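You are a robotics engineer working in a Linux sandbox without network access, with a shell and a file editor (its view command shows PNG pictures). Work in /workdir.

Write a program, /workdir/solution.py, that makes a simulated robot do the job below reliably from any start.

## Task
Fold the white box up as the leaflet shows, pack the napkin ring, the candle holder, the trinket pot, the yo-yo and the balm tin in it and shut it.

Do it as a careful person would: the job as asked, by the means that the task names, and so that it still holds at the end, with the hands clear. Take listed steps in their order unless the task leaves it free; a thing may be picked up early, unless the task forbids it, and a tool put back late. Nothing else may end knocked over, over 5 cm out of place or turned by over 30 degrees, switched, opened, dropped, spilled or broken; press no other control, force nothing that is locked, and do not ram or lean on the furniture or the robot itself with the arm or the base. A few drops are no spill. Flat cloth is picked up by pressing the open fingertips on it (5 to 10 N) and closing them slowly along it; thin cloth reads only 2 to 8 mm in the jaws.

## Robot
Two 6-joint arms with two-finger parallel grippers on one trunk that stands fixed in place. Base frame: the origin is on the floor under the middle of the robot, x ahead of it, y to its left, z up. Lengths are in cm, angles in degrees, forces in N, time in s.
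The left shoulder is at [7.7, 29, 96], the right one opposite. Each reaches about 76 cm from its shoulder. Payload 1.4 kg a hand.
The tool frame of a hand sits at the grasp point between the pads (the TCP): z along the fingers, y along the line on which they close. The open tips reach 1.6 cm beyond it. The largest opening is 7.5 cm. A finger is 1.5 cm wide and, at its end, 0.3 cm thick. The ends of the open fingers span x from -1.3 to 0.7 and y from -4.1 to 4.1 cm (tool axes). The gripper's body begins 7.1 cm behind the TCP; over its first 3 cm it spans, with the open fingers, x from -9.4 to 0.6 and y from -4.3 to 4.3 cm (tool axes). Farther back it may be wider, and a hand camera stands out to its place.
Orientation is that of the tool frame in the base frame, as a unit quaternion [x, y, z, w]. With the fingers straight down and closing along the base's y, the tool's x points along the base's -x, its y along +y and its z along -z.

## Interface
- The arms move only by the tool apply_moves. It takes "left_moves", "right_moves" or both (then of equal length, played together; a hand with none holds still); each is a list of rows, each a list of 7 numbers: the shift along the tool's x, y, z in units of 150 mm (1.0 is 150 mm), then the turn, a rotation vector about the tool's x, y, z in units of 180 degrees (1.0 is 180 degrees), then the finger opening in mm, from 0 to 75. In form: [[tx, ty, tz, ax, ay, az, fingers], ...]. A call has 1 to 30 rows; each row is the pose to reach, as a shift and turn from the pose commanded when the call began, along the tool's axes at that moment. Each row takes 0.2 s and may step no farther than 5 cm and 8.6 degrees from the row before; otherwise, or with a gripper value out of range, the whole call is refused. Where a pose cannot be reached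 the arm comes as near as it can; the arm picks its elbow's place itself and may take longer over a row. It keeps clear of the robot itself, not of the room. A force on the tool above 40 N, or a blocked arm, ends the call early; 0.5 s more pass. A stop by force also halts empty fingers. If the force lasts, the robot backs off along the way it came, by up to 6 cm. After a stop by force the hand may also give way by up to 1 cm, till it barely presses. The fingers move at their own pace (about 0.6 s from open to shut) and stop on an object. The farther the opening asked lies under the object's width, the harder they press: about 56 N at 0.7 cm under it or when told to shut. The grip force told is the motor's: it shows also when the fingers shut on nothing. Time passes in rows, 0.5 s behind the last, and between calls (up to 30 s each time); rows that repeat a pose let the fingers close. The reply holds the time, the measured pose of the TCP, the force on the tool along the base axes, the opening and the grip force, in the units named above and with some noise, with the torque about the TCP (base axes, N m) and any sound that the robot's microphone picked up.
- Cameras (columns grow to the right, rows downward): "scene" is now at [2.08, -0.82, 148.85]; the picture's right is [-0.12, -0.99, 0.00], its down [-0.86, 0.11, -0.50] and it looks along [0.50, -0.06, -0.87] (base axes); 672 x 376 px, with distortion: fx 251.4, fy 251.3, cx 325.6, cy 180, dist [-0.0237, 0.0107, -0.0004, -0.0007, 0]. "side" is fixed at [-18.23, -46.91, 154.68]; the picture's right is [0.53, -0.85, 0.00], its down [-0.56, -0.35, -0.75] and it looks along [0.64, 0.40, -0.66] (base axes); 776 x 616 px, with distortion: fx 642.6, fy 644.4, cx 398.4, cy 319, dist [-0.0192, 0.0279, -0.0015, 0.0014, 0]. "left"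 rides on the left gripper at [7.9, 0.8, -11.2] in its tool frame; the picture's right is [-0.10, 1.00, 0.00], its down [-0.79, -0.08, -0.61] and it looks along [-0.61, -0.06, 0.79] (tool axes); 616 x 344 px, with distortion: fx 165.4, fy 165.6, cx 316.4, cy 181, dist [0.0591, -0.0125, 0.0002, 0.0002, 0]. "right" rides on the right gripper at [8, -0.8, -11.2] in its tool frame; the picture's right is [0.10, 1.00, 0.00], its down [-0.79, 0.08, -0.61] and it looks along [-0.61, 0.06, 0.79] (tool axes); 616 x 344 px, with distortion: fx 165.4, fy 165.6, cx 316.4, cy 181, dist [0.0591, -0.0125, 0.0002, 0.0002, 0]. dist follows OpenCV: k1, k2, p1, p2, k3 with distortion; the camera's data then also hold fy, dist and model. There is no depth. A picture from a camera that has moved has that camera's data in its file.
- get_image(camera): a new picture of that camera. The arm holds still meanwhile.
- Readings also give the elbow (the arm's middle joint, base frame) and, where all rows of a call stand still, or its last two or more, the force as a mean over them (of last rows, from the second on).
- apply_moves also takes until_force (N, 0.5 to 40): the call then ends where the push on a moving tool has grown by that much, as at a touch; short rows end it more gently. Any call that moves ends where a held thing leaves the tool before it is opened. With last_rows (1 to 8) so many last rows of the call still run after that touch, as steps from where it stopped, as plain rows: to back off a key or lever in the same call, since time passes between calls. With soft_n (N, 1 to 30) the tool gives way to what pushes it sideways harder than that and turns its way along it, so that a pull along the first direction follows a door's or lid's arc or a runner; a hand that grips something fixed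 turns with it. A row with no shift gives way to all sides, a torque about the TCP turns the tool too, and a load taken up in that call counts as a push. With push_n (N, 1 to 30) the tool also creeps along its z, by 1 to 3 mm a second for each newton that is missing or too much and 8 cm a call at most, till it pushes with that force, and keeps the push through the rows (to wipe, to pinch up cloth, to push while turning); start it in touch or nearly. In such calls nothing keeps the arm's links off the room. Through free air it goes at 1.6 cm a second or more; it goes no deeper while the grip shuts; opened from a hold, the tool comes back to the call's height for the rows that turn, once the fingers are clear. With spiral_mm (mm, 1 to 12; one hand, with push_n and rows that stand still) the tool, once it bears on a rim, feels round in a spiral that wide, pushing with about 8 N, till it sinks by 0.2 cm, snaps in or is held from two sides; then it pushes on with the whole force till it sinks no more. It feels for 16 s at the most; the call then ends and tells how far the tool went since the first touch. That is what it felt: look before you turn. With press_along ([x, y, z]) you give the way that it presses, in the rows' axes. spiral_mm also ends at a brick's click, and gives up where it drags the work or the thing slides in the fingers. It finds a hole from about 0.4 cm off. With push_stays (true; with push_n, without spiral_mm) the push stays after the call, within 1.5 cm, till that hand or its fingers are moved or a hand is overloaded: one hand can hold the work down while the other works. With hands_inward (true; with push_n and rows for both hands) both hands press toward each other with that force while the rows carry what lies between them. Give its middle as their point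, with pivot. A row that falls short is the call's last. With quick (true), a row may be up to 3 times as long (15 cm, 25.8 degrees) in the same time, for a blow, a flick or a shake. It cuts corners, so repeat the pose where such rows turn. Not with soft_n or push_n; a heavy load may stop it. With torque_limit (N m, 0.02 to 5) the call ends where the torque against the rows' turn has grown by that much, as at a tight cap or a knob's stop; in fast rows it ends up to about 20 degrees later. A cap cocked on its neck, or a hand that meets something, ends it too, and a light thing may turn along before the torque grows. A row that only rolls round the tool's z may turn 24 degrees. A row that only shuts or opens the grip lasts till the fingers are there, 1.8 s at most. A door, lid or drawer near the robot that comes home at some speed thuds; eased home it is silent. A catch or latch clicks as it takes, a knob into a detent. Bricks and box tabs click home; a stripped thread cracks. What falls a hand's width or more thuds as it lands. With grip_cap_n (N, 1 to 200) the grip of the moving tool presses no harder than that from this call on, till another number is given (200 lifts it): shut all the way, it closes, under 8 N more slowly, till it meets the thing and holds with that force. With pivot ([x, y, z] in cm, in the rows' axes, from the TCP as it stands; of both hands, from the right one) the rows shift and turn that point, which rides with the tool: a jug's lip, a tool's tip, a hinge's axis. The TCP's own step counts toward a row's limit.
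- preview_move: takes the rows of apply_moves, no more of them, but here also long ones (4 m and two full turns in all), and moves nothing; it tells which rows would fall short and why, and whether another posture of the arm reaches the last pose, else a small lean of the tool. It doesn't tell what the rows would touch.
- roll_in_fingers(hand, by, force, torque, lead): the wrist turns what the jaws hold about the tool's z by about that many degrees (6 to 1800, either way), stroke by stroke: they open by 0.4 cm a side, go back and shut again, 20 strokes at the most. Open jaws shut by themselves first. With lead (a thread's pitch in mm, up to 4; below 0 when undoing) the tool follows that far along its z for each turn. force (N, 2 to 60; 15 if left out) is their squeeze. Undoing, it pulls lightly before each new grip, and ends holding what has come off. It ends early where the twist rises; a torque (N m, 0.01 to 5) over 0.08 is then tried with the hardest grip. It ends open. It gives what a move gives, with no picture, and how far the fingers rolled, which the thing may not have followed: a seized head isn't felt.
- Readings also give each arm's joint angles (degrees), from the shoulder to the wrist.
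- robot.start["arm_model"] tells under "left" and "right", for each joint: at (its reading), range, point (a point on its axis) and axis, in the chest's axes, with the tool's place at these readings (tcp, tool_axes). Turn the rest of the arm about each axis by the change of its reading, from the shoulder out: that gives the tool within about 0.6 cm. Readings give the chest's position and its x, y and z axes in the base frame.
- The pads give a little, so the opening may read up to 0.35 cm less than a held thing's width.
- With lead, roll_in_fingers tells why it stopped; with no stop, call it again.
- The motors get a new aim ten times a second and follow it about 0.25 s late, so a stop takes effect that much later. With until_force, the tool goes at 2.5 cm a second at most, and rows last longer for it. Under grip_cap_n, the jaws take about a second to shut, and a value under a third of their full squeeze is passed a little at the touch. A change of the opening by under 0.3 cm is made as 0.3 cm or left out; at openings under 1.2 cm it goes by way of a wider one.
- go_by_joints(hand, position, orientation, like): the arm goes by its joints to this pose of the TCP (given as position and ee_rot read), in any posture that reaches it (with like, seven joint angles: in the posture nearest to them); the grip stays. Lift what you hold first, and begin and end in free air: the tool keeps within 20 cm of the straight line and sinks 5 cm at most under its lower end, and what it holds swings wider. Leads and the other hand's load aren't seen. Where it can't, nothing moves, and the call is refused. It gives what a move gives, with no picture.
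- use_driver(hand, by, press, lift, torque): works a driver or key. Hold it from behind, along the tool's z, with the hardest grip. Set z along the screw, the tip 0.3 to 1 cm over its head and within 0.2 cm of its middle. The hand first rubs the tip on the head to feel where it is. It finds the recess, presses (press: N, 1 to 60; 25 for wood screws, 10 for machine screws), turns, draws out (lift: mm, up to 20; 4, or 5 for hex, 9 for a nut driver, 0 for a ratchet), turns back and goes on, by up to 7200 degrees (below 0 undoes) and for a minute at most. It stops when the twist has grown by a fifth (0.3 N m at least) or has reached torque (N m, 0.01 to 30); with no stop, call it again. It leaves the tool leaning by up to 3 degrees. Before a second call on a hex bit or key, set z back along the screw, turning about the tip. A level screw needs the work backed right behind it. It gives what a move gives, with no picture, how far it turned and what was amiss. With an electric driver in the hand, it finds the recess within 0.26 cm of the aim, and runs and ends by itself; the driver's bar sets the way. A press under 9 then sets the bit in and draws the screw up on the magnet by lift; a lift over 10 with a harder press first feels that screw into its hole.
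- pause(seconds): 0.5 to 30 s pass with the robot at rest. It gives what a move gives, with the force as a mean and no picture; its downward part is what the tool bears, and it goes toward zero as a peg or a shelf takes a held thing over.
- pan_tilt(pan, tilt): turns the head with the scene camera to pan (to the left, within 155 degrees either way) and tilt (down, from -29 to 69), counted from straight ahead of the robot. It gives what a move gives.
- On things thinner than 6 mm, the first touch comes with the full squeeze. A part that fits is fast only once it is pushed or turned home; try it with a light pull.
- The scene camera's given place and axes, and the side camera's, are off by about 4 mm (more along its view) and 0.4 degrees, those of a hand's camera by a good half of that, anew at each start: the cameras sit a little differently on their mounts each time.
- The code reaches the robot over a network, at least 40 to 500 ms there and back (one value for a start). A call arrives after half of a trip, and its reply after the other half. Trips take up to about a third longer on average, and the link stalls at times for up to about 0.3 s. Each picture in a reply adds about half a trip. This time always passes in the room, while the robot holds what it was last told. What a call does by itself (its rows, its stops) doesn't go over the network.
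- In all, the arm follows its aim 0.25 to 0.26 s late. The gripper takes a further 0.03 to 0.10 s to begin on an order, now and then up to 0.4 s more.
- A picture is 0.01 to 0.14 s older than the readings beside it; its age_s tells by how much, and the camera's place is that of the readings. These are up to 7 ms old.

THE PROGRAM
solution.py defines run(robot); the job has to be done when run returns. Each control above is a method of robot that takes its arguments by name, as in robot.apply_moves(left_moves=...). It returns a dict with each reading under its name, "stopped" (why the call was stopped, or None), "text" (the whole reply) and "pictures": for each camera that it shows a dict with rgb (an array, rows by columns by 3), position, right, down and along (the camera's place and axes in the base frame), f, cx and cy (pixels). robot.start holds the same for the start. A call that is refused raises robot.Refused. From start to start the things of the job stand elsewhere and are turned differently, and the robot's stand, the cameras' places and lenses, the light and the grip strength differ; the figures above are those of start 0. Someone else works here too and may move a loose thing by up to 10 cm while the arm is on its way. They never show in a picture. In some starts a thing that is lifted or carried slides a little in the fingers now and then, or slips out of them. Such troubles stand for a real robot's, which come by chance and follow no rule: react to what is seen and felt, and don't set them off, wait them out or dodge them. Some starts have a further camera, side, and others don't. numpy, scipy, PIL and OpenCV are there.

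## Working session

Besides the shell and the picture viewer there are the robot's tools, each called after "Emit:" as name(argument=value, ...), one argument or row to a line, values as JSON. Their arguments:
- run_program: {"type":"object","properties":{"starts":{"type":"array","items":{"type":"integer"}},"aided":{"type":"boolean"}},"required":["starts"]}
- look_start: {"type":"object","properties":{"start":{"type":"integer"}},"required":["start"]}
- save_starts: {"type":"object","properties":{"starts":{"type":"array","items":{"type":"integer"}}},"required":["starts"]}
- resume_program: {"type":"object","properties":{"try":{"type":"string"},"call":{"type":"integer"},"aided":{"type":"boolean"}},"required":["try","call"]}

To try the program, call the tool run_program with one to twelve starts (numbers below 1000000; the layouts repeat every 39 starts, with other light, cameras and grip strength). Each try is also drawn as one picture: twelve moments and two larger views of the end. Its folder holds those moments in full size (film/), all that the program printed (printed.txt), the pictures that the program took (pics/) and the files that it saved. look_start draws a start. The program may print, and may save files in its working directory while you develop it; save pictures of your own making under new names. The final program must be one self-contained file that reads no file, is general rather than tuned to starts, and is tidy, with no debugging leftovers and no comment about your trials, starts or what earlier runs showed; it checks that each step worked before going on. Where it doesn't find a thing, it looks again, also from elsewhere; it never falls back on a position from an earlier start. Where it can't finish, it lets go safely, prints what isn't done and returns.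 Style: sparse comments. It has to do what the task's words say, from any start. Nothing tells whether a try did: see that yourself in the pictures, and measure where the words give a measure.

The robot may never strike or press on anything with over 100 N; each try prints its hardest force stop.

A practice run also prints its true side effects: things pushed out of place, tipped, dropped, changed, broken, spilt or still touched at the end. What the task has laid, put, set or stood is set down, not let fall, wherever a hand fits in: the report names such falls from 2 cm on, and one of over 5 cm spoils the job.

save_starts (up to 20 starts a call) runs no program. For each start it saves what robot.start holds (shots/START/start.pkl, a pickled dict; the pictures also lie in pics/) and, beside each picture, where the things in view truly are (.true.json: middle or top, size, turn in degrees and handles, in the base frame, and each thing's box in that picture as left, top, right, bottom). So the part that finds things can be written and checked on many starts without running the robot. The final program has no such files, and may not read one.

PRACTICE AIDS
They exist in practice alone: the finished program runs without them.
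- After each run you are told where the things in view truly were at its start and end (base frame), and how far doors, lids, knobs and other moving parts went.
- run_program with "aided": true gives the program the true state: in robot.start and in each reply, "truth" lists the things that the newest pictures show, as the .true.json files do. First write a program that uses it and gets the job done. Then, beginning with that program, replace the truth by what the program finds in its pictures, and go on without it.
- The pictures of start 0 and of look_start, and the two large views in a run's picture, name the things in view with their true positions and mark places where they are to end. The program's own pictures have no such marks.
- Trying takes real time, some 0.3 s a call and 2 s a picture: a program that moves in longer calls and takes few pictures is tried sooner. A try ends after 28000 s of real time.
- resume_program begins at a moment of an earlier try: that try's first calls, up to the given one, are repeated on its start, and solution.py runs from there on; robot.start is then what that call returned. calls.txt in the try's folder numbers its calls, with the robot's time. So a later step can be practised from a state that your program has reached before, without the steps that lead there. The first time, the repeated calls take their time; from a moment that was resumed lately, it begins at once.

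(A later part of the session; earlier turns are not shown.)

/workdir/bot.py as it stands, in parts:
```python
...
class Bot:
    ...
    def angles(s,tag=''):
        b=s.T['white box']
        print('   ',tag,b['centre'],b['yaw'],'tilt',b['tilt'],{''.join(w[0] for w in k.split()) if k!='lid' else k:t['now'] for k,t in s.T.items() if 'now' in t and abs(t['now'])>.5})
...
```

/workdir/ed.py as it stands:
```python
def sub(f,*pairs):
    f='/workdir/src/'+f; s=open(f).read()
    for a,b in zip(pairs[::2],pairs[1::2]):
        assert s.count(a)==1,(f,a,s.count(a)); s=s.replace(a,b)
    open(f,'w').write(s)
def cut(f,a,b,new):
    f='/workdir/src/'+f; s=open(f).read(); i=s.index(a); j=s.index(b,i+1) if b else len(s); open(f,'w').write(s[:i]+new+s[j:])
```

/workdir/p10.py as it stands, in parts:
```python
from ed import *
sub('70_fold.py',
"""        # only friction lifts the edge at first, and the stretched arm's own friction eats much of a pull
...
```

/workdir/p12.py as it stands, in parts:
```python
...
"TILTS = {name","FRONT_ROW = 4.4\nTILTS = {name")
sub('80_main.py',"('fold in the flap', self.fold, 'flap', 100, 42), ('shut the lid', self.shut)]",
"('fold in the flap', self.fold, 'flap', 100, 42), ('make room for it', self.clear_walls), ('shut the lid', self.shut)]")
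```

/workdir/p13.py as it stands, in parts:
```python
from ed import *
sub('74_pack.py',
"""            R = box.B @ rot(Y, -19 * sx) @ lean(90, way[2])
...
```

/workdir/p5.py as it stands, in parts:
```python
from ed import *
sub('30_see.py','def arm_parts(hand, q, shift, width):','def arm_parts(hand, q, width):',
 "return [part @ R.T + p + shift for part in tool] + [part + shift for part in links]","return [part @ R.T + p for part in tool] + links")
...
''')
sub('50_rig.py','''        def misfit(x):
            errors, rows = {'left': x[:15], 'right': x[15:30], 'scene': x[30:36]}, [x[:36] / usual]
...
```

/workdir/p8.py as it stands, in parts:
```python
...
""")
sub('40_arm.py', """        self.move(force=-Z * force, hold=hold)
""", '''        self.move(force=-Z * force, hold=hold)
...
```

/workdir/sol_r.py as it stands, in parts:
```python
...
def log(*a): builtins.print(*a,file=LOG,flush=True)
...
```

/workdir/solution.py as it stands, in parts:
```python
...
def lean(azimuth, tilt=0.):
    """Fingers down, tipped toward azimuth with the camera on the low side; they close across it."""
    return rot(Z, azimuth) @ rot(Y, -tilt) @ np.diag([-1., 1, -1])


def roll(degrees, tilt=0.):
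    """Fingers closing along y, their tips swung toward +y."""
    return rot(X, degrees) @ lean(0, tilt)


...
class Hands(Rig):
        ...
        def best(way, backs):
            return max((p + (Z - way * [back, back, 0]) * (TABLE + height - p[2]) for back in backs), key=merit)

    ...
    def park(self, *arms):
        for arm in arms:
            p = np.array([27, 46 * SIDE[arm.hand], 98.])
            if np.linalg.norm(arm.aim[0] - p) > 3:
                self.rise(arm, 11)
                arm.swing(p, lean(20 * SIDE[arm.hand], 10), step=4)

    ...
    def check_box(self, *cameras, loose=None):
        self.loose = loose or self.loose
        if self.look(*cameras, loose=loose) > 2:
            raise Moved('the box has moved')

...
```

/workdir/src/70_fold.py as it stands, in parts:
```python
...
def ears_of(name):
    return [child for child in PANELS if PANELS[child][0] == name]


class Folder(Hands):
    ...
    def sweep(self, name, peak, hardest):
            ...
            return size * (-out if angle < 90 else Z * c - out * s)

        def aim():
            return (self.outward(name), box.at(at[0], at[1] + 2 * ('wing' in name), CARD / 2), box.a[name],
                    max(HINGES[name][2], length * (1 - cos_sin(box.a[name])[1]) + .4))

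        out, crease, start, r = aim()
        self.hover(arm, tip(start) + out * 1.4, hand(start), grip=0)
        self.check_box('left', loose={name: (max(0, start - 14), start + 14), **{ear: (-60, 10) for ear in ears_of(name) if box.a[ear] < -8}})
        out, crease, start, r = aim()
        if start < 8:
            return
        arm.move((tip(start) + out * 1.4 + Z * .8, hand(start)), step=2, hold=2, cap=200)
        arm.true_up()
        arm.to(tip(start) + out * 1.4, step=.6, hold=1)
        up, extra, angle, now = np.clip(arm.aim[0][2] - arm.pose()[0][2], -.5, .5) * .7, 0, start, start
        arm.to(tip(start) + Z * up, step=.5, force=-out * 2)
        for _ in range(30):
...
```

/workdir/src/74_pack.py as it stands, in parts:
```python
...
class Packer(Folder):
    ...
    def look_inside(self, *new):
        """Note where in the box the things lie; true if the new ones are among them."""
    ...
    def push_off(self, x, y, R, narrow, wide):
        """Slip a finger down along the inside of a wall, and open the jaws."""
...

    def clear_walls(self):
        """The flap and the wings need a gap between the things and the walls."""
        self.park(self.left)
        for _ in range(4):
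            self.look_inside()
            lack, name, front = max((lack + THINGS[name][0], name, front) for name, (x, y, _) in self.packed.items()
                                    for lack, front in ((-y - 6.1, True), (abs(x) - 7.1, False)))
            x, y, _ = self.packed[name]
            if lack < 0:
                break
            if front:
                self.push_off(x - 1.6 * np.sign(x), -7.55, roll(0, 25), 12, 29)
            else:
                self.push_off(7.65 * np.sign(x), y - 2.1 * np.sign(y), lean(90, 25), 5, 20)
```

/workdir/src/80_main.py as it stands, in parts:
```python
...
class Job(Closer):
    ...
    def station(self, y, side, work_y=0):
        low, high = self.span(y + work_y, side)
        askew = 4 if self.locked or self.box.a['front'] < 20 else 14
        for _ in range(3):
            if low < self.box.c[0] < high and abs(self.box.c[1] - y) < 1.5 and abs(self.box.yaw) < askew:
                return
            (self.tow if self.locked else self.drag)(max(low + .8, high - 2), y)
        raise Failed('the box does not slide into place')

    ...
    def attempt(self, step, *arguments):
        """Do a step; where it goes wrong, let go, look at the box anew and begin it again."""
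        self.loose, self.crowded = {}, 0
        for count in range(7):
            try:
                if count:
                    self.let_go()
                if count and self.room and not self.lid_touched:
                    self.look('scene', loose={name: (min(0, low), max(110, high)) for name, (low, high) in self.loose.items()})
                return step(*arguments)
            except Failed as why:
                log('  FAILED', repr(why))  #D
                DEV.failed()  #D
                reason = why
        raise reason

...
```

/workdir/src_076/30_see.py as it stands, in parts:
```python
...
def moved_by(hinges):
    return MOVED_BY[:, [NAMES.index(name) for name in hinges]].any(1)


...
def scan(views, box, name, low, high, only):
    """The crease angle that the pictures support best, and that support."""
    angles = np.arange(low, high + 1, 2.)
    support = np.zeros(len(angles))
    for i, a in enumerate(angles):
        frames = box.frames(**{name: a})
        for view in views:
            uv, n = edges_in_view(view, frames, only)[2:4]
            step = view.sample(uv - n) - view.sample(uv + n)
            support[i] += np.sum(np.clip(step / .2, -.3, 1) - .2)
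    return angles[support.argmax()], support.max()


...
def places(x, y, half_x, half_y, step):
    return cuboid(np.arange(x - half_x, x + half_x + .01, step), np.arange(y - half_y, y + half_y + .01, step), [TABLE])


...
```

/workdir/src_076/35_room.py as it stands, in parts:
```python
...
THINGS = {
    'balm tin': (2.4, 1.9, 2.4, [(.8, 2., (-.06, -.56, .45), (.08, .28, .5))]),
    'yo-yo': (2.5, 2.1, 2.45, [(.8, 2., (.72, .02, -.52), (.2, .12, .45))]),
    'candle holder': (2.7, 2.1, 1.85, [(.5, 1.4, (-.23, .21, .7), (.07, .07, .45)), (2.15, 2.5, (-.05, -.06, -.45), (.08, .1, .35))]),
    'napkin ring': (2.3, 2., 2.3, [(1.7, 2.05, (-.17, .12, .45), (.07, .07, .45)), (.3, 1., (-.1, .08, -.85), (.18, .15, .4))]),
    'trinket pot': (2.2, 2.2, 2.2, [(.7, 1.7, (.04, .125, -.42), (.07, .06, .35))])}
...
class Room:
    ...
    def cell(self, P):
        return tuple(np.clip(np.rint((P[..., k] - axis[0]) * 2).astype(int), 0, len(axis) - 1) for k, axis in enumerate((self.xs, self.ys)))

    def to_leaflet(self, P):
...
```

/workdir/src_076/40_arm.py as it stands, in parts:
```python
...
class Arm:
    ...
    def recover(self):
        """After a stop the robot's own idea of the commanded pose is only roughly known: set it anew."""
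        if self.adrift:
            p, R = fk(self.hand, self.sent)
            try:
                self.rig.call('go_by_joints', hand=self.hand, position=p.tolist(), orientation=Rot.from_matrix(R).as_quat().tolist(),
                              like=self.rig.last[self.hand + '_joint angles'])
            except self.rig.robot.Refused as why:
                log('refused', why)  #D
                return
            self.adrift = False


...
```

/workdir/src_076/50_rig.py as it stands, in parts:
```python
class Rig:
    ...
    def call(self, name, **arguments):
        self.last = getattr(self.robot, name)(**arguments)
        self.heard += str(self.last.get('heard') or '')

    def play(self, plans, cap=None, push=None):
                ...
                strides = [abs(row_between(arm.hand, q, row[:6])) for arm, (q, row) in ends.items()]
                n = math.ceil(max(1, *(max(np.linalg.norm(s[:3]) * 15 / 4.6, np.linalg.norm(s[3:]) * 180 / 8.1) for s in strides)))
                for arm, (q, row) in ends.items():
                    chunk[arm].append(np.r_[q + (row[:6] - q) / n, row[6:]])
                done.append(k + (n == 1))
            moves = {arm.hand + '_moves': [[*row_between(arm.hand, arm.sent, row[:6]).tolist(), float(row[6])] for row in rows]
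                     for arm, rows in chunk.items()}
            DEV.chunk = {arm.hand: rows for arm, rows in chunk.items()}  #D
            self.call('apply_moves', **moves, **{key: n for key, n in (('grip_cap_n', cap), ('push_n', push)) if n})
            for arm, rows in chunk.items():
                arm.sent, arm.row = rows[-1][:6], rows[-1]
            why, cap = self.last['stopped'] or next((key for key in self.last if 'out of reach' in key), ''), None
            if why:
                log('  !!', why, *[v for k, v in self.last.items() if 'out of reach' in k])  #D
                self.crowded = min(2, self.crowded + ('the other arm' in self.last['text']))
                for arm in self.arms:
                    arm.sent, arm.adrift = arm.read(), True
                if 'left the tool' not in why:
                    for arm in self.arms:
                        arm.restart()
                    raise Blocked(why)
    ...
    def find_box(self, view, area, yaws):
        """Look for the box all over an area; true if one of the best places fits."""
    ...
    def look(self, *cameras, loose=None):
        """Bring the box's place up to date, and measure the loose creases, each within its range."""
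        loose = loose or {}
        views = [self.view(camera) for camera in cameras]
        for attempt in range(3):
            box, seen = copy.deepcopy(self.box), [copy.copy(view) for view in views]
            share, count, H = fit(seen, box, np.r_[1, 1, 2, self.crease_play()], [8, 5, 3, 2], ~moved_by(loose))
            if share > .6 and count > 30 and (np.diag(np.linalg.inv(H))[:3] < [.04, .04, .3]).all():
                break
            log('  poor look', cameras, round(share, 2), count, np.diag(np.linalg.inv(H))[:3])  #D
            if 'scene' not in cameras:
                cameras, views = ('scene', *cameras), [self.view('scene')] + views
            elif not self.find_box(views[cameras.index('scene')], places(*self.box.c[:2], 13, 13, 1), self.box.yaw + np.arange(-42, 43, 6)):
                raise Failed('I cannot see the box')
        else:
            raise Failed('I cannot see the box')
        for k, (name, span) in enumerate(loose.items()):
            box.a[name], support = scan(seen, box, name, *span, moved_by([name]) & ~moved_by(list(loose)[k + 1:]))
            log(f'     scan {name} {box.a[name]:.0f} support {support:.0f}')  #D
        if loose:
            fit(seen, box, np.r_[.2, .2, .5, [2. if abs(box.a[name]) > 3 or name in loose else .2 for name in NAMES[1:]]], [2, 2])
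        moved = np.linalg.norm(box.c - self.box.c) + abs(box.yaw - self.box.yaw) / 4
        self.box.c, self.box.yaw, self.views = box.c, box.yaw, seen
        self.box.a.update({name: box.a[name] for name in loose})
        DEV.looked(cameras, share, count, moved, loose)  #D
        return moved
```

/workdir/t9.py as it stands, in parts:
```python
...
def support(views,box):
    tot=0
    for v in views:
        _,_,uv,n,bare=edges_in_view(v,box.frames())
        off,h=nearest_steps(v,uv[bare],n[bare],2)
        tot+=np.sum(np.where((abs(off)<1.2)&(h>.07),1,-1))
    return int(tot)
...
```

```bash
cd /workdir; cat > p14.py <<'EOF'
from ed import *
cut('74_pack.py','    def clear_walls(self):',None,'''    def clear_walls(self):
        """The flap and the wings need a gap between the things and the walls."""
        def overhangs():
            for name, (x, y, _) in self.packed.items():
                radius, wing = THINGS[name][0], self.box.a['wing R' if x > 0 else 'wing L']
                yield radius - y - 6.1, (x - 1.6 * np.sign(x), -7.55, roll(0, 25), 12, 29)
                yield radius + abs(x) - 7.3 + .075 * (wing - 90), (7.65 * np.sign(x), y - 2.1 * np.sign(y), lean(90, 25), 5, 23)

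        self.park(self.left)
        for _ in range(4):
            self.look_inside()
            overhang, push = max(overhangs(), key=lambda item: item[0])
            if overhang < 0:
                break
            self.push_off(*push)


''')
sub('40_arm.py',"""            except self.rig.robot.Refused as why:
                log('refused', why)  #D
""","""            except self.rig.robot.Refused:
                log('refused')  #D
""")
sub('50_rig.py',"for attempt in range(3):","for _ in range(3):",
"""            box.a[name], support = scan(seen, box, name, *span, moved_by([name]) & ~moved_by(list(loose)[k + 1:]))
            log(f'     scan {name} {box.a[name]:.0f} support {support:.0f}')  #D
""","""            box.a[name] = scan(seen, box, name, *span, moved_by([name]) & ~moved_by(list(loose)[k + 1:]))
""",
"""            self.call('apply_moves', **moves, **{key: n for key, n in (('grip_cap_n', cap), ('push_n', push)) if n})
""","""            try:
                self.call('apply_moves', **moves, **{key: n for key, n in (('grip_cap_n', cap), ('push_n', push)) if n})
            except self.robot.Refused as refusal:
                self.last = {**self.last, 'stopped': str(refusal)}
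""",
"""            elif not self.find_box(views[cameras.index('scene')], places(*self.box.c[:2], 13, 13, 1), self.box.yaw + np.arange(-42, 43, 6)):
""","""            elif not self.find_box(views[cameras.index('scene')], places(*self.box.c[:2], 13, 13, 1),
                                   self.box.yaw + np.arange(-42, 43, 6)):
""")
sub('30_see.py','"""The crease angle that the pictures support best, and that support."""','"""The crease angle that the pictures support best."""',
"return angles[support.argmax()], support.max()","return angles[support.argmax()]")
sub('35_room.py',"""        return tuple(np.clip(np.rint((P[..., k] - axis[0]) * 2).astype(int), 0, len(axis) - 1) for k, axis in enumerate((self.xs, self.ys)))""",
"""        return tuple(np.clip(np.rint((P[..., k] - axis[0]) * 2).astype(int), 0, len(axis) - 1)
                     for k, axis in enumerate((self.xs, self.ys)))""")
sub('70_fold.py',"""        self.check_box('left', loose={name: (max(0, start - 14), start + 14), **{ear: (-60, 10) for ear in ears_of(name) if box.a[ear] < -8}})
""","""        bent_ears = {ear: (-60, 10) for ear in ears_of(name) if box.a[ear] < -8}
        self.check_box('left', loose={name: (max(0, start - 14), start + 14), **bent_ears})
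""")
sub('80_main.py',"            except Failed as why:\n                log(","            except (Failed, ValueError) as why:\n                log(",
"            except Failed as why:\n                print(","            except (Failed, ValueError) as why:\n                print(")
EOF
python3 p14.py; sed -i '1{/^$/d}' src/80_main.py; head -3 src/80_main.py; tail -c 60 src/77_close.py | od -c | tail -3; ./build.sh final; awk 'length>136{print FILENAME":"FNR": "length}' solution.py; grep -n -B4 -A2 "^# -----" solution.py | cut -c1-60 | head -90
```

```text
# ---------------------------------------------------------------- the job

0000040   '   ,       '   i   n   n   e   r   '   ,       a   r   m   s
0000060   =   [   a   r   m   ]   )           #   D  \n
0000074
solution.py:1207: 137
solution.py:1240: 138
solution.py:1701: 137
30-class Moved(Failed):
31-    """Something is no longer where it was."""
32-
33-
34:# -------------------------------------------------------
35-
36-SIDE = {'left': 1, 'right': -1}
--
109-def slack_in_joints(q):
110-    return -np.inf if q is None else min((q - LIMITS[:, 
111-
112-
113:# ------------------------------------------------------
114-
115-CARD = .3
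--
193-                least = np.minimum(least, np.hypot(np.ma
194-        return least - CARD / 2
195-
196-
197:# ------------------------------------------------------
198-
199-def cuboid(*spans):
--
554-        return min(self.to_leaflet(np.concatenate(parts[
555-                   np.concatenate(parts[2:6])[:, 2].min(
556-
557-
558:# ------------------------------------------------------
559-
560-LAG = np.array([.05, .22, .22, .5, .4, .4])         # de
--
857-        self.box.a.update({name: box.a[name] for name in
858-        return moved
859-
860-
861:# ------------------------------------------------------
862-
863-NOTHING, FLAT = np.zeros(3), X + Y
--
1079-        self.check_box(arm.hand)
1080-        self.land(arm, *self.box.pose(*pose), force=for
1081-
1082-
1083:# -----------------------------------------------------
1084-
1085-# name: a point on the crease, the panel's length, how 
--
1326-        right.move(grip=35, hold=4)
1327-        self.rise(right, 10)
1328-
1329-
1330:# -----------------------------------------------------
1331-
1332-# the four corners of the box and its middle, with the 
--
1542-                break
1543-            self.push_off(*push)
1544-
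1545-
1546:# -----------------------------------------------------
1547-
1548-LID_OUTLOOK = 0, -14, 14, roll(55)
--
1691-        arm.to(box.at(0, -7.55, 5.6), step=.3)
1692-        arm.press(26, hold=4)
1693-        arm.top_up(29)
1694-
1695:# -----------------------------------------------------
1696-
1697-# for work at the box's near side, far side and front: 
```

```bash
cd /workdir; sed -i '1i\\' src/80_main.py; ./build.sh; D=a ERR=own timeout 550 python3 dry3.py 3 2>&1 | tail -3; cp -r src src_080
```

```text
3 y 18.0 tows 2 dry ok, t= 1026 shifts 0 drags 1
```

Emit:
run_program(
  starts=[1170,1173,1175,1176,1178,1179,1180,1181,1183,1184,1186,1187],
  aided=true,
)

```text
start 1170: the program ran to its end; ended at 1129 s after 659 calls; force stops 0; side effects: none; picture: runs/080_start1170/film.png
truly, at the start (base frame, cm): white box middle [45.8, 22.2, 74.1], turned -25.0 degrees; napkin ring middle [34.7, -6.4, 75.0], turned -59.0 degrees; white box inside top [45.9, 22.3, 74.3], turned -25.0 degrees; candle holder middle [42.4, -19.1, 75.0], turned 174.0 degrees; trinket pot middle [59.0, -1.2, 75.1], turned 97.0 degrees; yo-yo middle [56.8, -10.9, 75.1], turned 91.0 degrees; balm tin middle [64.0, -11.3, 74.9], turned 112.0 degrees; white box left front ear middle [32.1, 17.1, 74.1], turned to -0.0 degrees (shut 90.0, open 0.0); white box inner wall middle [38.9, 7.5, 74.1], turned to -0.0 degrees (shut 90.0, open 0.0); white box wall top middle [40.1, 10.1, 74.1], turned to -0.0 degrees (shut 90.0, open 0.0); white box front wall middle [41.3, 12.7, 74.1], turned to -0.0 degrees (shut 90.0, open 0.0); white box left side middle [36.6, 26.6, 74.1], turned to -0.0 degrees (shut 90.0, open 0.0); white box right front ear middle [50.5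, 8.3, 74.1], turned to -0.0 degrees (shut 90.0, open 0.0); white box right side middle [55.1, 17.8, 74.1], turned to -0.0 degrees (shut 90.0, open 0.0); white box left back ear middle [41.1, 36.0, 74.1], turned to 0.0 degrees (shut 90.0, open 0.0); white box back wall middle [50.4, 31.6, 74.1], turned to -0.0 degrees (shut 90.0, open 0.0)
truly, at the end (base frame, cm): white box middle [39.6, -1.3, 74.1], turned -1.0 degrees; napkin ring middle [35.6, -4.5, 75.3], turned -19.0 degrees; white box inside top [39.6, -1.1, 74.3], turned -1.0 degrees; candle holder middle [43.6, -4.5, 75.3], turned -120.0 degrees; trinket pot middle [39.2, -0.3, 75.4], turned 157.0 degrees; yo-yo middle [36.5, 3.5, 75.4], turned 157.0 degrees; balm tin middle [43.5, 3.6, 75.2], turned 177.0 degrees; white box wall top middle [39.4, -8.9, 79.2], turned to 91.7 degrees (shut 90.0, open 0.0); white box left front ear middle [34.7, -8.8, 76.7], turned to 89.6 degrees (shut 90.0, open 0.0); white box front wall middle [39.4, -9.2, 76.7], turned to 89.5 degrees (shut 90.0, open 0.0)
truly, parts that move: white box left front ear turns from 90 (shut) to 0 (open) degrees: -0 at the start, -71.5 to 165.5 on the way, 89.6 at the end; white box inner wall turns from 90 (shut) to 0 (open) degrees: -0 at the start, -0 to 127.8 on the way, 88.8 at the end; white box wall top turns from 90 (shut) to 0 (open) degrees: -0 at the start, -0.6 to 91.7 on the way, 91.7 at the end; white box front wall turns from 90 (shut) to 0 (open) degrees: -0 at the start, -0.3 to 90.5 on the way, 89.5 at the end; white box left side turns from 90 (shut) to 0 (open) degrees: -0 at the start, -0 to 159.2 on the way, 89.4 at the end; white box right front ear turns from 90 (shut) to 0 (open) degrees: -0 at the start, -73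 to 166 on the way, 89.6 at the end; white box right side turns from 90 (shut) to 0 (open) degrees: -0 at the start, -0 to 159.5 on the way, 89.3 at the end; white box left back ear turns from 90 (shut) to 0 (open) degrees: 0 at the start, -71.5 to 163.9 on the way, 89.5 at the end
The box is folded, packed and shut.

start 1173: the program ran to its end; ended at 1116 s after 702 calls; force stops 1, the hardest at 40 N; side effects: none; picture: runs/080_start1173/film.png
truly, at the start (base frame, cm): white box middle [33.3, 14.7, 74.1], turned 20.0 degrees; napkin ring middle [28.3, -28.2, 75.0], turned 80.0 degrees; white box inside top [33.3, 14.9, 74.3], turned 20.0 degrees; candle holder middle [27.3, -11.1, 75.0], turned 178.0 degrees; trinket pot middle [34.4, -14.3, 75.1], turned 87.0 degrees; yo-yo middle [58.0, -23.0, 75.1], turned -145.0 degrees; balm tin middle [44.0, -14.6, 74.9], turned -65.0 degrees; white box left front ear middle [27.2, 1.4, 74.1], turned to -0.0 degrees (shut 90.0, open 0.0); white box left side middle [23.7, 11.3, 74.1], turned to 0.0 degrees (shut 90.0, open 0.0); white box front wall middle [36.8, 4.8, 74.1], turned to -0.0 degrees (shut 90.0, open 0.0); white box wall top middle [37.8, 2.1, 74.1], turned to -0.0 degrees (shut 90.0, open 0.0); white box inner wall middle [38.8, -0.6, 74.1], turned to -0.0 degrees (shut 90.0, open 0.0); white box left back ear middle [20.2, 21.1, 74.1], turned to 0.0 degrees (shut 90.0, open 0.0); white box back wall middle [29.8, 24.6, 74.1], turned to -0.0 degrees (shut 90.0, open 0.0); white box right front ear middle [46.5, 8.2, 74.1], turned to -0.0 degrees (shut 90.0, open 0.0); white box right side middle [43.0, 18.1, 74.1], turned to -0.0 degrees (shut 90.0, open 0.0)
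truly, at the end (base frame, cm): white box middle [38.9, -1.8, 74.1], turned -1.0 degrees; napkin ring middle [34.8, -5.0, 75.3], turned 96.0 degrees; white box inside top [38.9, -1.6, 74.3], turned -1.0 degrees; candle holder middle [42.7, -5.3, 75.3], turned 153.0 degrees; trinket pot middle [38.5, -1.0, 75.4], turned 147.0 degrees; yo-yo middle [35.6, 2.8, 75.4], turned -71.0 degrees; balm tin middle [42.8, 2.8, 75.2], turned -5.0 degrees; new sleeve middle [34.0, 80.0, 77.0], turned -90.0 degrees; white box wall top middle [38.8, -9.4, 79.2], turned to 92.4 degrees (shut 90.0, open 0.0); white box left front ear middle [34.0, -9.3, 76.7], turned to 89.6 degrees (shut 90.0, open 0.0); white box front wall middle [38.8, -9.7, 76.7], turned to 89.5 degrees (shut 90.0, open 0.0); white box inner wall middle [38.8, -9.1, 76.7], turned to 87.7 degrees (shut 90.0, open 0.0); white box lid flap middle [38.8, -8.6, 77.1], turned to 86.0 degrees (shut 90.0, open 0.0)
truly, parts that move: white box left front ear turns from 90 (shut) to 0 (open) degrees: -0 at the start, -67.9 to 163.9 on the way, 89.6 at the end; white box left side turns from 90 (shut) to 0 (open) degrees: 0 at the start, 0 to 157.8 on the way, 89.5 at the end; white box front wall turns from 90 (shut) to 0 (open) degrees: -0 at the start, -0.3 to 90.5 on the way, 89.5 at the end; white box wall top turns from 90 (shut) to 0 (open) degrees: -0 at the start, -1 to 92.8 on the way, 92.4 at the end; white box inner wall turns from 90 (shut) to 0 (open) degrees: -0 at the start, -0 to 133 on the way, 87.7 at the end; white box left back ear turns from 90 (shut) to 0 (open) degrees: 0 at the start, -67.8 to 164 on the way, 89.5 at the end; white box back wall turns from 90 (shut) to 0 (open) degrees: -0 at the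 start, -0.3 to 90.5 on the way, 87.6 at the end; white box right front ear turns from 90 (shut) to 0 (open) degrees: -0 at the start, -69.7 to 168.1 on the way, 89.6 at the end
The box is folded, packed and shut.

start 1175: the program ran to its end; ended at 1227 s after 673 calls; force stops 0; side effects: none; picture: runs/080_start1175/film.png
truly, at the start (base frame, cm): white box middle [45.5, 24.2, 74.1], turned -16.0 degrees; napkin ring middle [59.8, 0.5, 75.0], turned 16.0 degrees; white box inside top [45.5, 24.4, 74.3], turned -16.0 degrees; candle holder middle [48.1, -11.8, 75.0], turned -8.0 degrees; trinket pot middle [36.4, -3.1, 75.1], turned -11.0 degrees; yo-yo middle [47.8, 0.9, 75.1], turned -77.0 degrees; balm tin middle [58.9, -11.1, 74.9], turned -9.0 degrees; white box left front ear middle [32.8, 17.0, 74.1], turned to -0.0 degrees (shut 90.0, open 0.0); white box left side middle [35.6, 27.1, 74.1], turned to -0.0 degrees (shut 90.0, open 0.0); white box front wall middle [42.6, 14.2, 74.1], turned to -0.0 degrees (shut 90.0, open 0.0); white box wall top middle [41.8, 11.4, 74.1], turned to -0.0 degrees (shut 90.0, open 0.0); white box inner wall middle [41.0, 8.7, 74.1], turned to -0.0 degrees (shut 90.0, open 0.0); white box left back ear middle [38.5, 37.1, 74.1], turned to 0.0 degrees (shut 90.0, open 0.0); white box back wall middle [48.4, 34.3, 74.1], turned to -0.0 degrees (shut 90.0, open 0.0); white box right front ear middle [52.4, 11.3, 74.1], turned to -0.0 degrees (shut 90.0, open 0.0); white box right side middle [55.3, 21.4, 74.1], turned to -0.0 degrees (shut 90.0, open 0.0)
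truly, at the end (base frame, cm): white box middle [39.8, -2.0, 74.1], turned -2.0 degrees; napkin ring middle [35.7, -4.8, 75.3], turned 63.0 degrees; white box inside top [39.8, -1.8, 74.3], turned -2.0 degrees; candle holder middle [43.3, -5.0, 75.3], turned 50.0 degrees; trinket pot middle [40.7, -0.4, 75.4], turned 34.0 degrees; yo-yo middle [36.3, 2.3, 75.4], turned -63.0 degrees; balm tin middle [43.9, 2.9, 75.2], turned 55.0 degrees; white box wall top middle [39.5, -9.6, 79.2], turned to 91.8 degrees (shut 90.0, open 0.0); white box left front ear middle [34.7, -9.4, 76.7], turned to 89.6 degrees (shut 90.0, open 0.0); white box front wall middle [39.4, -9.9, 76.7], turned to 89.5 degrees (shut 90.0, open 0.0); white box inner wall middle [39.5, -9.3, 76.7], turned to 88.6 degrees (shut 90.0, open 0.0)
truly, parts that move: white box left front ear turns from 90 (shut) to 0 (open) degrees: -0 at the start, -72.9 to 165 on the way, 89.6 at the end; white box left side turns from 90 (shut) to 0 (open) degrees: -0 at the start, -0 to 159.5 on the way, 89.4 at the end; white box front wall turns from 90 (shut) to 0 (open) degrees: -0 at the start, -0.5 to 90.5 on the way, 89.5 at the end; white box wall top turns from 90 (shut) to 0 (open) degrees: -0 at the start, -1.9 to 91.9 on the way, 91.8 at the end; white box inner wall turns from 90 (shut) to 0 (open) degrees: -0 at the start, -0 to 127.1 on the way, 88.6 at the end; white box left back ear turns from 90 (shut) to 0 (open) degrees: 0 at the start, -72.9 to 164.3 on the way, 89.5 at the end; white box back wall turns from 90 (shut) to 0 (open) degrees: -0 at the start, -0.2 to 90.5 on the way, 87.6 at the end; white box right front ear turns from 90 (shut) to 0 (open) degrees: -0 at the start, -71.7 to 166.3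 on the way, 89.6 at the end
The box is folded, packed and shut.

start 1176: the program ran to its end; ended at 1067 s after 631 calls; force stops 0; side effects: none; picture: runs/080_start1176/film.png
truly, at the start (base frame, cm): white box middle [47.4, 9.2, 74.1], turned 6.0 degrees; napkin ring middle [52.7, -15.7, 75.0], turned -65.0 degrees; white box inside top [47.4, 9.4, 74.3], turned 6.0 degrees; candle holder middle [41.9, -25.7, 75.0], turned 164.0 degrees; trinket pot middle [35.4, -35.4, 75.1], turned 78.0 degrees; yo-yo middle [62.5, -33.1, 75.1], turned 154.0 degrees; balm tin middle [66.1, -22.9, 74.9], turned -88.0 degrees; white box left side middle [37.2, 8.2, 74.1], turned to -0.0 degrees (shut 90.0, open 0.0); white box left front ear middle [38.3, -2.3, 74.1], turned to -0.0 degrees (shut 90.0, open 0.0); white box left back ear middle [36.2, 18.5, 74.1], turned to 0.0 degrees (shut 90.0, open 0.0); white box front wall middle [48.5, -1.2, 74.1], turned to -0.0 degrees (shut 90.0, open 0.0); white box wall top middle [48.8, -4.1, 74.1], turned to -0.0 degrees (shut 90.0, open 0.0); white box back wall middle [46.3, 19.6, 74.1], turned to -0.0 degrees (shut 90.0, open 0.0); white box inner wall middle [49.1, -6.9, 74.1], turned to -0.0 degrees (shut 90.0, open 0.0); white box left lid wing middle [36.1, 28.9, 74.1], turned to 0.0 degrees (shut 90.0, open 0.0); white box lid middle [45.3, 29.5, 74.1], turned to 0.0 degrees (shut 90.0, open 0.0)
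truly, at the end (base frame, cm): white box middle [39.0, -1.9, 74.1], turned -2.0 degrees; napkin ring middle [35.1, -4.8, 75.3], turned 5.0 degrees; white box inside top [39.0, -1.8, 74.3], turned -2.0 degrees; candle holder middle [42.8, -4.8, 75.3], turned -121.0 degrees; trinket pot middle [38.9, -0.2, 75.4], turned 177.0 degrees; balm tin middle [42.7, 3.0, 75.2], turned -6.0 degrees; new sleeve middle [44.0, 75.0, 77.0], turned -90.0 degrees; white box wall top middle [38.8, -9.5, 79.2], turned to 91.5 degrees (shut 90.0, open 0.0); white box left front ear middle [34.1, -9.4, 76.7], turned to 89.6 degrees (shut 90.0, open 0.0); white box front wall middle [38.8, -9.9, 76.7], turned to 89.5 degrees (shut 90.0, open 0.0)
truly, parts that move: white box left side turns from 90 (shut) to 0 (open) degrees: -0 at the start, -0 to 157.3 on the way, 89.4 at the end; white box left front ear turns from 90 (shut) to 0 (open) degrees: -0 at the start, -65.6 to 164.5 on the way, 89.6 at the end; white box left back ear turns from 90 (shut) to 0 (open) degrees: 0 at the start, -65.5 to 164.4 on the way, 89.5 at the end; white box front wall turns from 90 (shut) to 0 (open) degrees: -0 at the start, -0.3 to 90.5 on the way, 89.5 at the end; white box wall top turns from 90 (shut) to 0 (open) degrees: -0 at the start, -0.8 to 92.4 on the way, 91.5 at the end; white box back wall turns from 90 (shut) to 0 (open) degrees: -0 at the start, -0.2 to 90.5 on the way, 87.6 at the end; white box inner wall turns from 90 (shut) to 0 (open) degrees: -0 at the start, -0 to 127.1 on the way, 88.8 at the end; white box left lid wing turns from 90 (shut) to 0 (open) degrees: 0 at the start, 0 to 172 on the way, 92.6 at the end
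The box is folded, packed and shut.

start 1178: the program ran to its end; ended at 988 s after 601 calls; force stops 0; side effects: none; picture: runs/080_start1178/film.png
truly, at the start (base frame, cm): white box middle [50.2, 13.8, 74.1], turned 1.0 degrees; napkin ring middle [50.6, -25.4, 75.0], turned 22.0 degrees; white box inside top [50.2, 14.0, 74.3], turned 1.0 degrees; candle holder middle [55.2, -18.0, 75.0], turned -1.0 degrees; trinket pot middle [39.5, -21.0, 75.1], turned 137.0 degrees; yo-yo middle [33.2, -9.4, 75.1], turned 78.0 degrees; balm tin middle [48.1, -14.7, 74.9], turned 97.0 degrees; white box left side middle [40.0, 13.6, 74.1], turned to -0.0 degrees (shut 90.0, open 0.0); white box left front ear middle [40.2, 3.1, 74.1], turned to -0.0 degrees (shut 90.0, open 0.0); white box left back ear middle [39.8, 24.0, 74.1], turned to 0.0 degrees (shut 90.0, open 0.0); white box front wall middle [50.4, 3.3, 74.1], turned to -0.0 degrees (shut 90.0, open 0.0); white box wall top middle [50.5, 0.4, 74.1], turned to -0.0 degrees (shut 90.0, open 0.0); white box back wall middle [50.0, 24.3, 74.1], turned to -0.0 degrees (shut 90.0, open 0.0); white box inner wall middle [50.5, -2.4, 74.1], turned to -0.0 degrees (shut 90.0, open 0.0); white box left lid wing middle [40.7, 34.4, 74.1], turned to 0.0 degrees (shut 90.0, open 0.0); white box right side middle [60.5, 14.0, 74.1], turned to -0.0 degrees (shut 90.0, open 0.0)
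truly, at the end (base frame, cm): white box middle [39.4, -1.8, 74.1], turned 0.0 degrees; napkin ring middle [35.4, -4.9, 75.3], turned 98.0 degrees; white box inside top [39.4, -1.6, 74.3], turned 0.0 degrees; candle holder middle [42.9, -4.7, 75.3], turned 67.0 degrees; trinket pot middle [39.9, -0.5, 75.4], turned -150.0 degrees; yo-yo middle [36.0, 2.5, 75.4], turned 122.0 degrees; balm tin middle [43.1, 3.2, 75.2], turned 163.0 degrees; white box wall top middle [39.3, -9.4, 79.2], turned to 92.2 degrees (shut 90.0, open 0.0); white box left front ear middle [34.6, -9.4, 76.7], turned to 89.6 degrees (shut 90.0, open 0.0); white box front wall middle [39.3, -9.7, 76.7], turned to 89.5 degrees (shut 90.0, open 0.0); white box inner wall middle [39.3, -9.1, 76.7], turned to 88.3 degrees (shut 90.0, open 0.0); white box lid flap middle [39.3, -8.6, 77.0], turned to 85.4 degrees (shut 90.0, open 0.0)
truly, parts that move: white box left side turns from 90 (shut) to 0 (open) degrees: -0 at the start, -0 to 158.2 on the way, 89.4 at the end; white box left front ear turns from 90 (shut) to 0 (open) degrees: -0 at the start, -69.4 to 163 on the way, 89.6 at the end; white box left back ear turns from 90 (shut) to 0 (open) degrees: 0 at the start, -69.3 to 164.8 on the way, 89.4 at the end; white box front wall turns from 90 (shut) to 0 (open) degrees: -0 at the start, -0.4 to 90.5 on the way, 89.5 at the end; white box wall top turns from 90 (shut) to 0 (open) degrees: -0 at the start, -1.8 to 92.7 on the way, 92.2 at the end; white box back wall turns from 90 (shut) to 0 (open) degrees: -0 at the start, -0.3 to 90.5 on the way, 87.6 at the end; white box inner wall turns from 90 (shut) to 0 (open) degrees: -0 at the start, -0 to 127 on the way, 88.3 at the end; white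 box left lid wing turns from 90 (shut) to 0 (open) degrees: 0 at the start, 0 to 172 on the way, 91.3 at the end
The box is folded, packed and shut.

start 1179: the program ran to its end; ended at 1130 s after 713 calls; force stops 1, the hardest at 40 N; side effects: none; picture: runs/080_start1179/film.png
truly, at the start (base frame, cm): white box middle [40.1, 24.6, 74.1], turned -8.0 degrees; napkin ring middle [24.3, -12.4, 75.0], turned -149.0 degrees; white box inside top [40.1, 24.8, 74.3], turned -8.0 degrees; candle holder middle [41.1, 0.3, 75.0], turned -108.0 degrees; trinket pot middle [35.6, -12.3, 75.1], turned -150.0 degrees; yo-yo middle [27.7, 3.0, 75.1], turned 120.0 degrees; balm tin middle [45.0, -10.8, 74.9], turned 46.0 degrees; white box left front ear middle [28.5, 15.6, 74.1], turned to -0.0 degrees (shut 90.0, open 0.0); white box left side middle [30.0, 26.0, 74.1], turned to -0.0 degrees (shut 90.0, open 0.0); white box front wall middle [38.6, 14.2, 74.1], turned to -0.0 degrees (shut 90.0, open 0.0); white box wall top middle [38.2, 11.4, 74.1], turned to -0.0 degrees (shut 90.0, open 0.0); white box inner wall middle [37.8, 8.5, 74.1], turned to -0.0 degrees (shut 90.0, open 0.0); white box left back ear middle [31.5, 36.3, 74.1], turned to 0.0 degrees (shut 90.0, open 0.0); white box right front ear middle [48.7, 12.8, 74.1], turned to -0.0 degrees (shut 90.0, open 0.0); white box back wall middle [41.6, 35.0, 74.1], turned to -0.0 degrees (shut 90.0, open 0.0); white box right side middle [50.2, 23.1, 74.1], turned to -0.0 degrees (shut 90.0, open 0.0)
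truly, at the end (base frame, cm): white box middle [39.5, -1.7, 74.1], turned -2.0 degrees; napkin ring middle [35.3, -4.9, 75.3], turned -149.0 degrees; white box inside top [39.5, -1.5, 74.3], turned -2.0 degrees; candle holder middle [43.2, -5.0, 75.3], turned -54.0 degrees; trinket pot middle [38.8, -1.3, 75.4], turned -93.0 degrees; yo-yo middle [36.1, 3.3, 75.4], turned 122.0 degrees; balm tin middle [43.5, 2.6, 75.2], turned -171.0 degrees; white box wall top middle [39.2, -9.2, 79.3], turned to 89.9 degrees (shut 90.0, open 0.0); white box left front ear middle [34.4, -9.0, 76.7], turned to 89.6 degrees (shut 90.0, open 0.0); white box front wall middle [39.1, -9.6, 76.7], turned to 89.4 degrees (shut 90.0, open 0.0); white box inner wall middle [39.2, -8.9, 76.7], turned to 89.3 degrees (shut 90.0, open 0.0); white box lid flap middle [39.2, -8.4, 77.1], turned to 87.1 degrees (shut 90.0, open 0.0)
truly, parts that move: white box left front ear turns from 90 (shut) to 0 (open) degrees: -0 at the start, -60.2 to 165.7 on the way, 89.6 at the end; white box left side turns from 90 (shut) to 0 (open) degrees: -0 at the start, -0 to 155.4 on the way, 89.3 at the end; white box front wall turns from 90 (shut) to 0 (open) degrees: -0 at the start, -0.3 to 90.5 on the way, 89.4 at the end; white box wall top turns from 90 (shut) to 0 (open) degrees: -0 at the start, -0.9 to 91.2 on the way, 89.9 at the end; white box inner wall turns from 90 (shut) to 0 (open) degrees: -0 at the start, -0 to 137.4 on the way, 89.3 at the end; white box left back ear turns from 90 (shut) to 0 (open) degrees: 0 at the start, -60.2 to 166.2 on the way, 89.6 at the end; white box right front ear turns from 90 (shut) to 0 (open) degrees: -0 at the start, -71.4 to 167.2 on the way, 89.6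 at the end; white box back wall turns from 90 (shut) to 0 (open) degrees: -0 at the start, -0.2 to 90.5 on the way, 90 at the end
The box is folded, packed and shut.

start 1180: the program ran to its end; ended at 1055 s after 680 calls; force stops 0; side effects: none; picture: runs/080_start1180/film.png
truly, at the start (base frame, cm): white box middle [46.2, 25.8, 74.1], turned 13.0 degrees; napkin ring middle [45.8, -4.9, 75.0], turned 6.0 degrees; white box inside top [46.2, 25.9, 74.3], turned 13.0 degrees; candle holder middle [33.1, -6.5, 75.0], turned -108.0 degrees; trinket pot middle [45.7, -13.3, 75.1], turned 33.0 degrees; yo-yo middle [59.7, 0.7, 75.1], turned -124.0 degrees; balm tin middle [54.9, -11.8, 74.9], turned 48.0 degrees; white box left side middle [36.3, 23.4, 74.1], turned to -0.0 degrees (shut 90.0, open 0.0); white box left front ear middle [38.7, 13.2, 74.1], turned to -0.0 degrees (shut 90.0, open 0.0); white box front wall middle [48.6, 15.6, 74.1], turned to -0.0 degrees (shut 90.0, open 0.0); white box wall top middle [49.3, 12.8, 74.1], turned to -0.0 degrees (shut 90.0, open 0.0); white box left back ear middle [33.9, 33.6, 74.1], turned to 0.0 degrees (shut 90.0, open 0.0); white box inner wall middle [50.0, 10.0, 74.1], turned to -0.0 degrees (shut 90.0, open 0.0); white box back wall middle [43.8, 36.0, 74.1], turned to -0.0 degrees (shut 90.0, open 0.0); white box right side middle [56.2, 28.1, 74.1], turned to -0.0 degrees (shut 90.0, open 0.0); white box right front ear middle [58.6, 17.9, 74.1], turned to -0.0 degrees (shut 90.0, open 0.0)
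truly, at the end (base frame, cm): white box middle [38.4, -2.1, 74.1], turned -1.0 degrees; napkin ring middle [34.3, -5.3, 75.3], turned 65.0 degrees; white box inside top [38.4, -1.9, 74.3], turned -1.0 degrees; candle holder middle [42.4, -5.4, 75.3], turned -66.0 degrees; trinket pot middle [37.9, -1.0, 75.4], turned 99.0 degrees; yo-yo middle [35.2, 2.8, 75.4], turned -73.0 degrees; balm tin middle [42.2, 2.9, 75.2], turned 115.0 degrees; white box wall top middle [38.3, -9.7, 79.2], turned to 91.0 degrees (shut 90.0, open 0.0); white box left front ear middle [33.6, -9.6, 76.7], turned to 89.6 degrees (shut 90.0, open 0.0); white box front wall middle [38.3, -10.0, 76.7], turned to 89.5 degrees (shut 90.0, open 0.0); white box inner wall middle [38.3, -9.3, 76.7], turned to 88.7 degrees (shut 90.0, open 0.0); white box lid flap middle [38.3, -8.9, 77.1], turned to 86.4 degrees (shut 90.0, open 0.0)
truly, parts that move: white box left side turns from 90 (shut) to 0 (open) degrees: -0 at the start, -0 to 159.4 on the way, 89.4 at the end; white box left front ear turns from 90 (shut) to 0 (open) degrees: -0 at the start, -72.4 to 164.5 on the way, 89.6 at the end; white box front wall turns from 90 (shut) to 0 (open) degrees: -0 at the start, -0.4 to 90.5 on the way, 89.5 at the end; white box wall top turns from 90 (shut) to 0 (open) degrees: -0 at the start, -0.9 to 91.7 on the way, 91 at the end; white box left back ear turns from 90 (shut) to 0 (open) degrees: 0 at the start, -72.3 to 163.1 on the way, 89.5 at the end; white box inner wall turns from 90 (shut) to 0 (open) degrees: -0 at the start, -0 to 126 on the way, 88.7 at the end; white box back wall turns from 90 (shut) to 0 (open) degrees: -0 at the start, -0.2 to 90.5 on the way, 87.6 at the end; white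 box right side turns from 90 (shut) to 0 (open) degrees: -0 at the start, -0 to 159.4 on the way, 89.4 at the end
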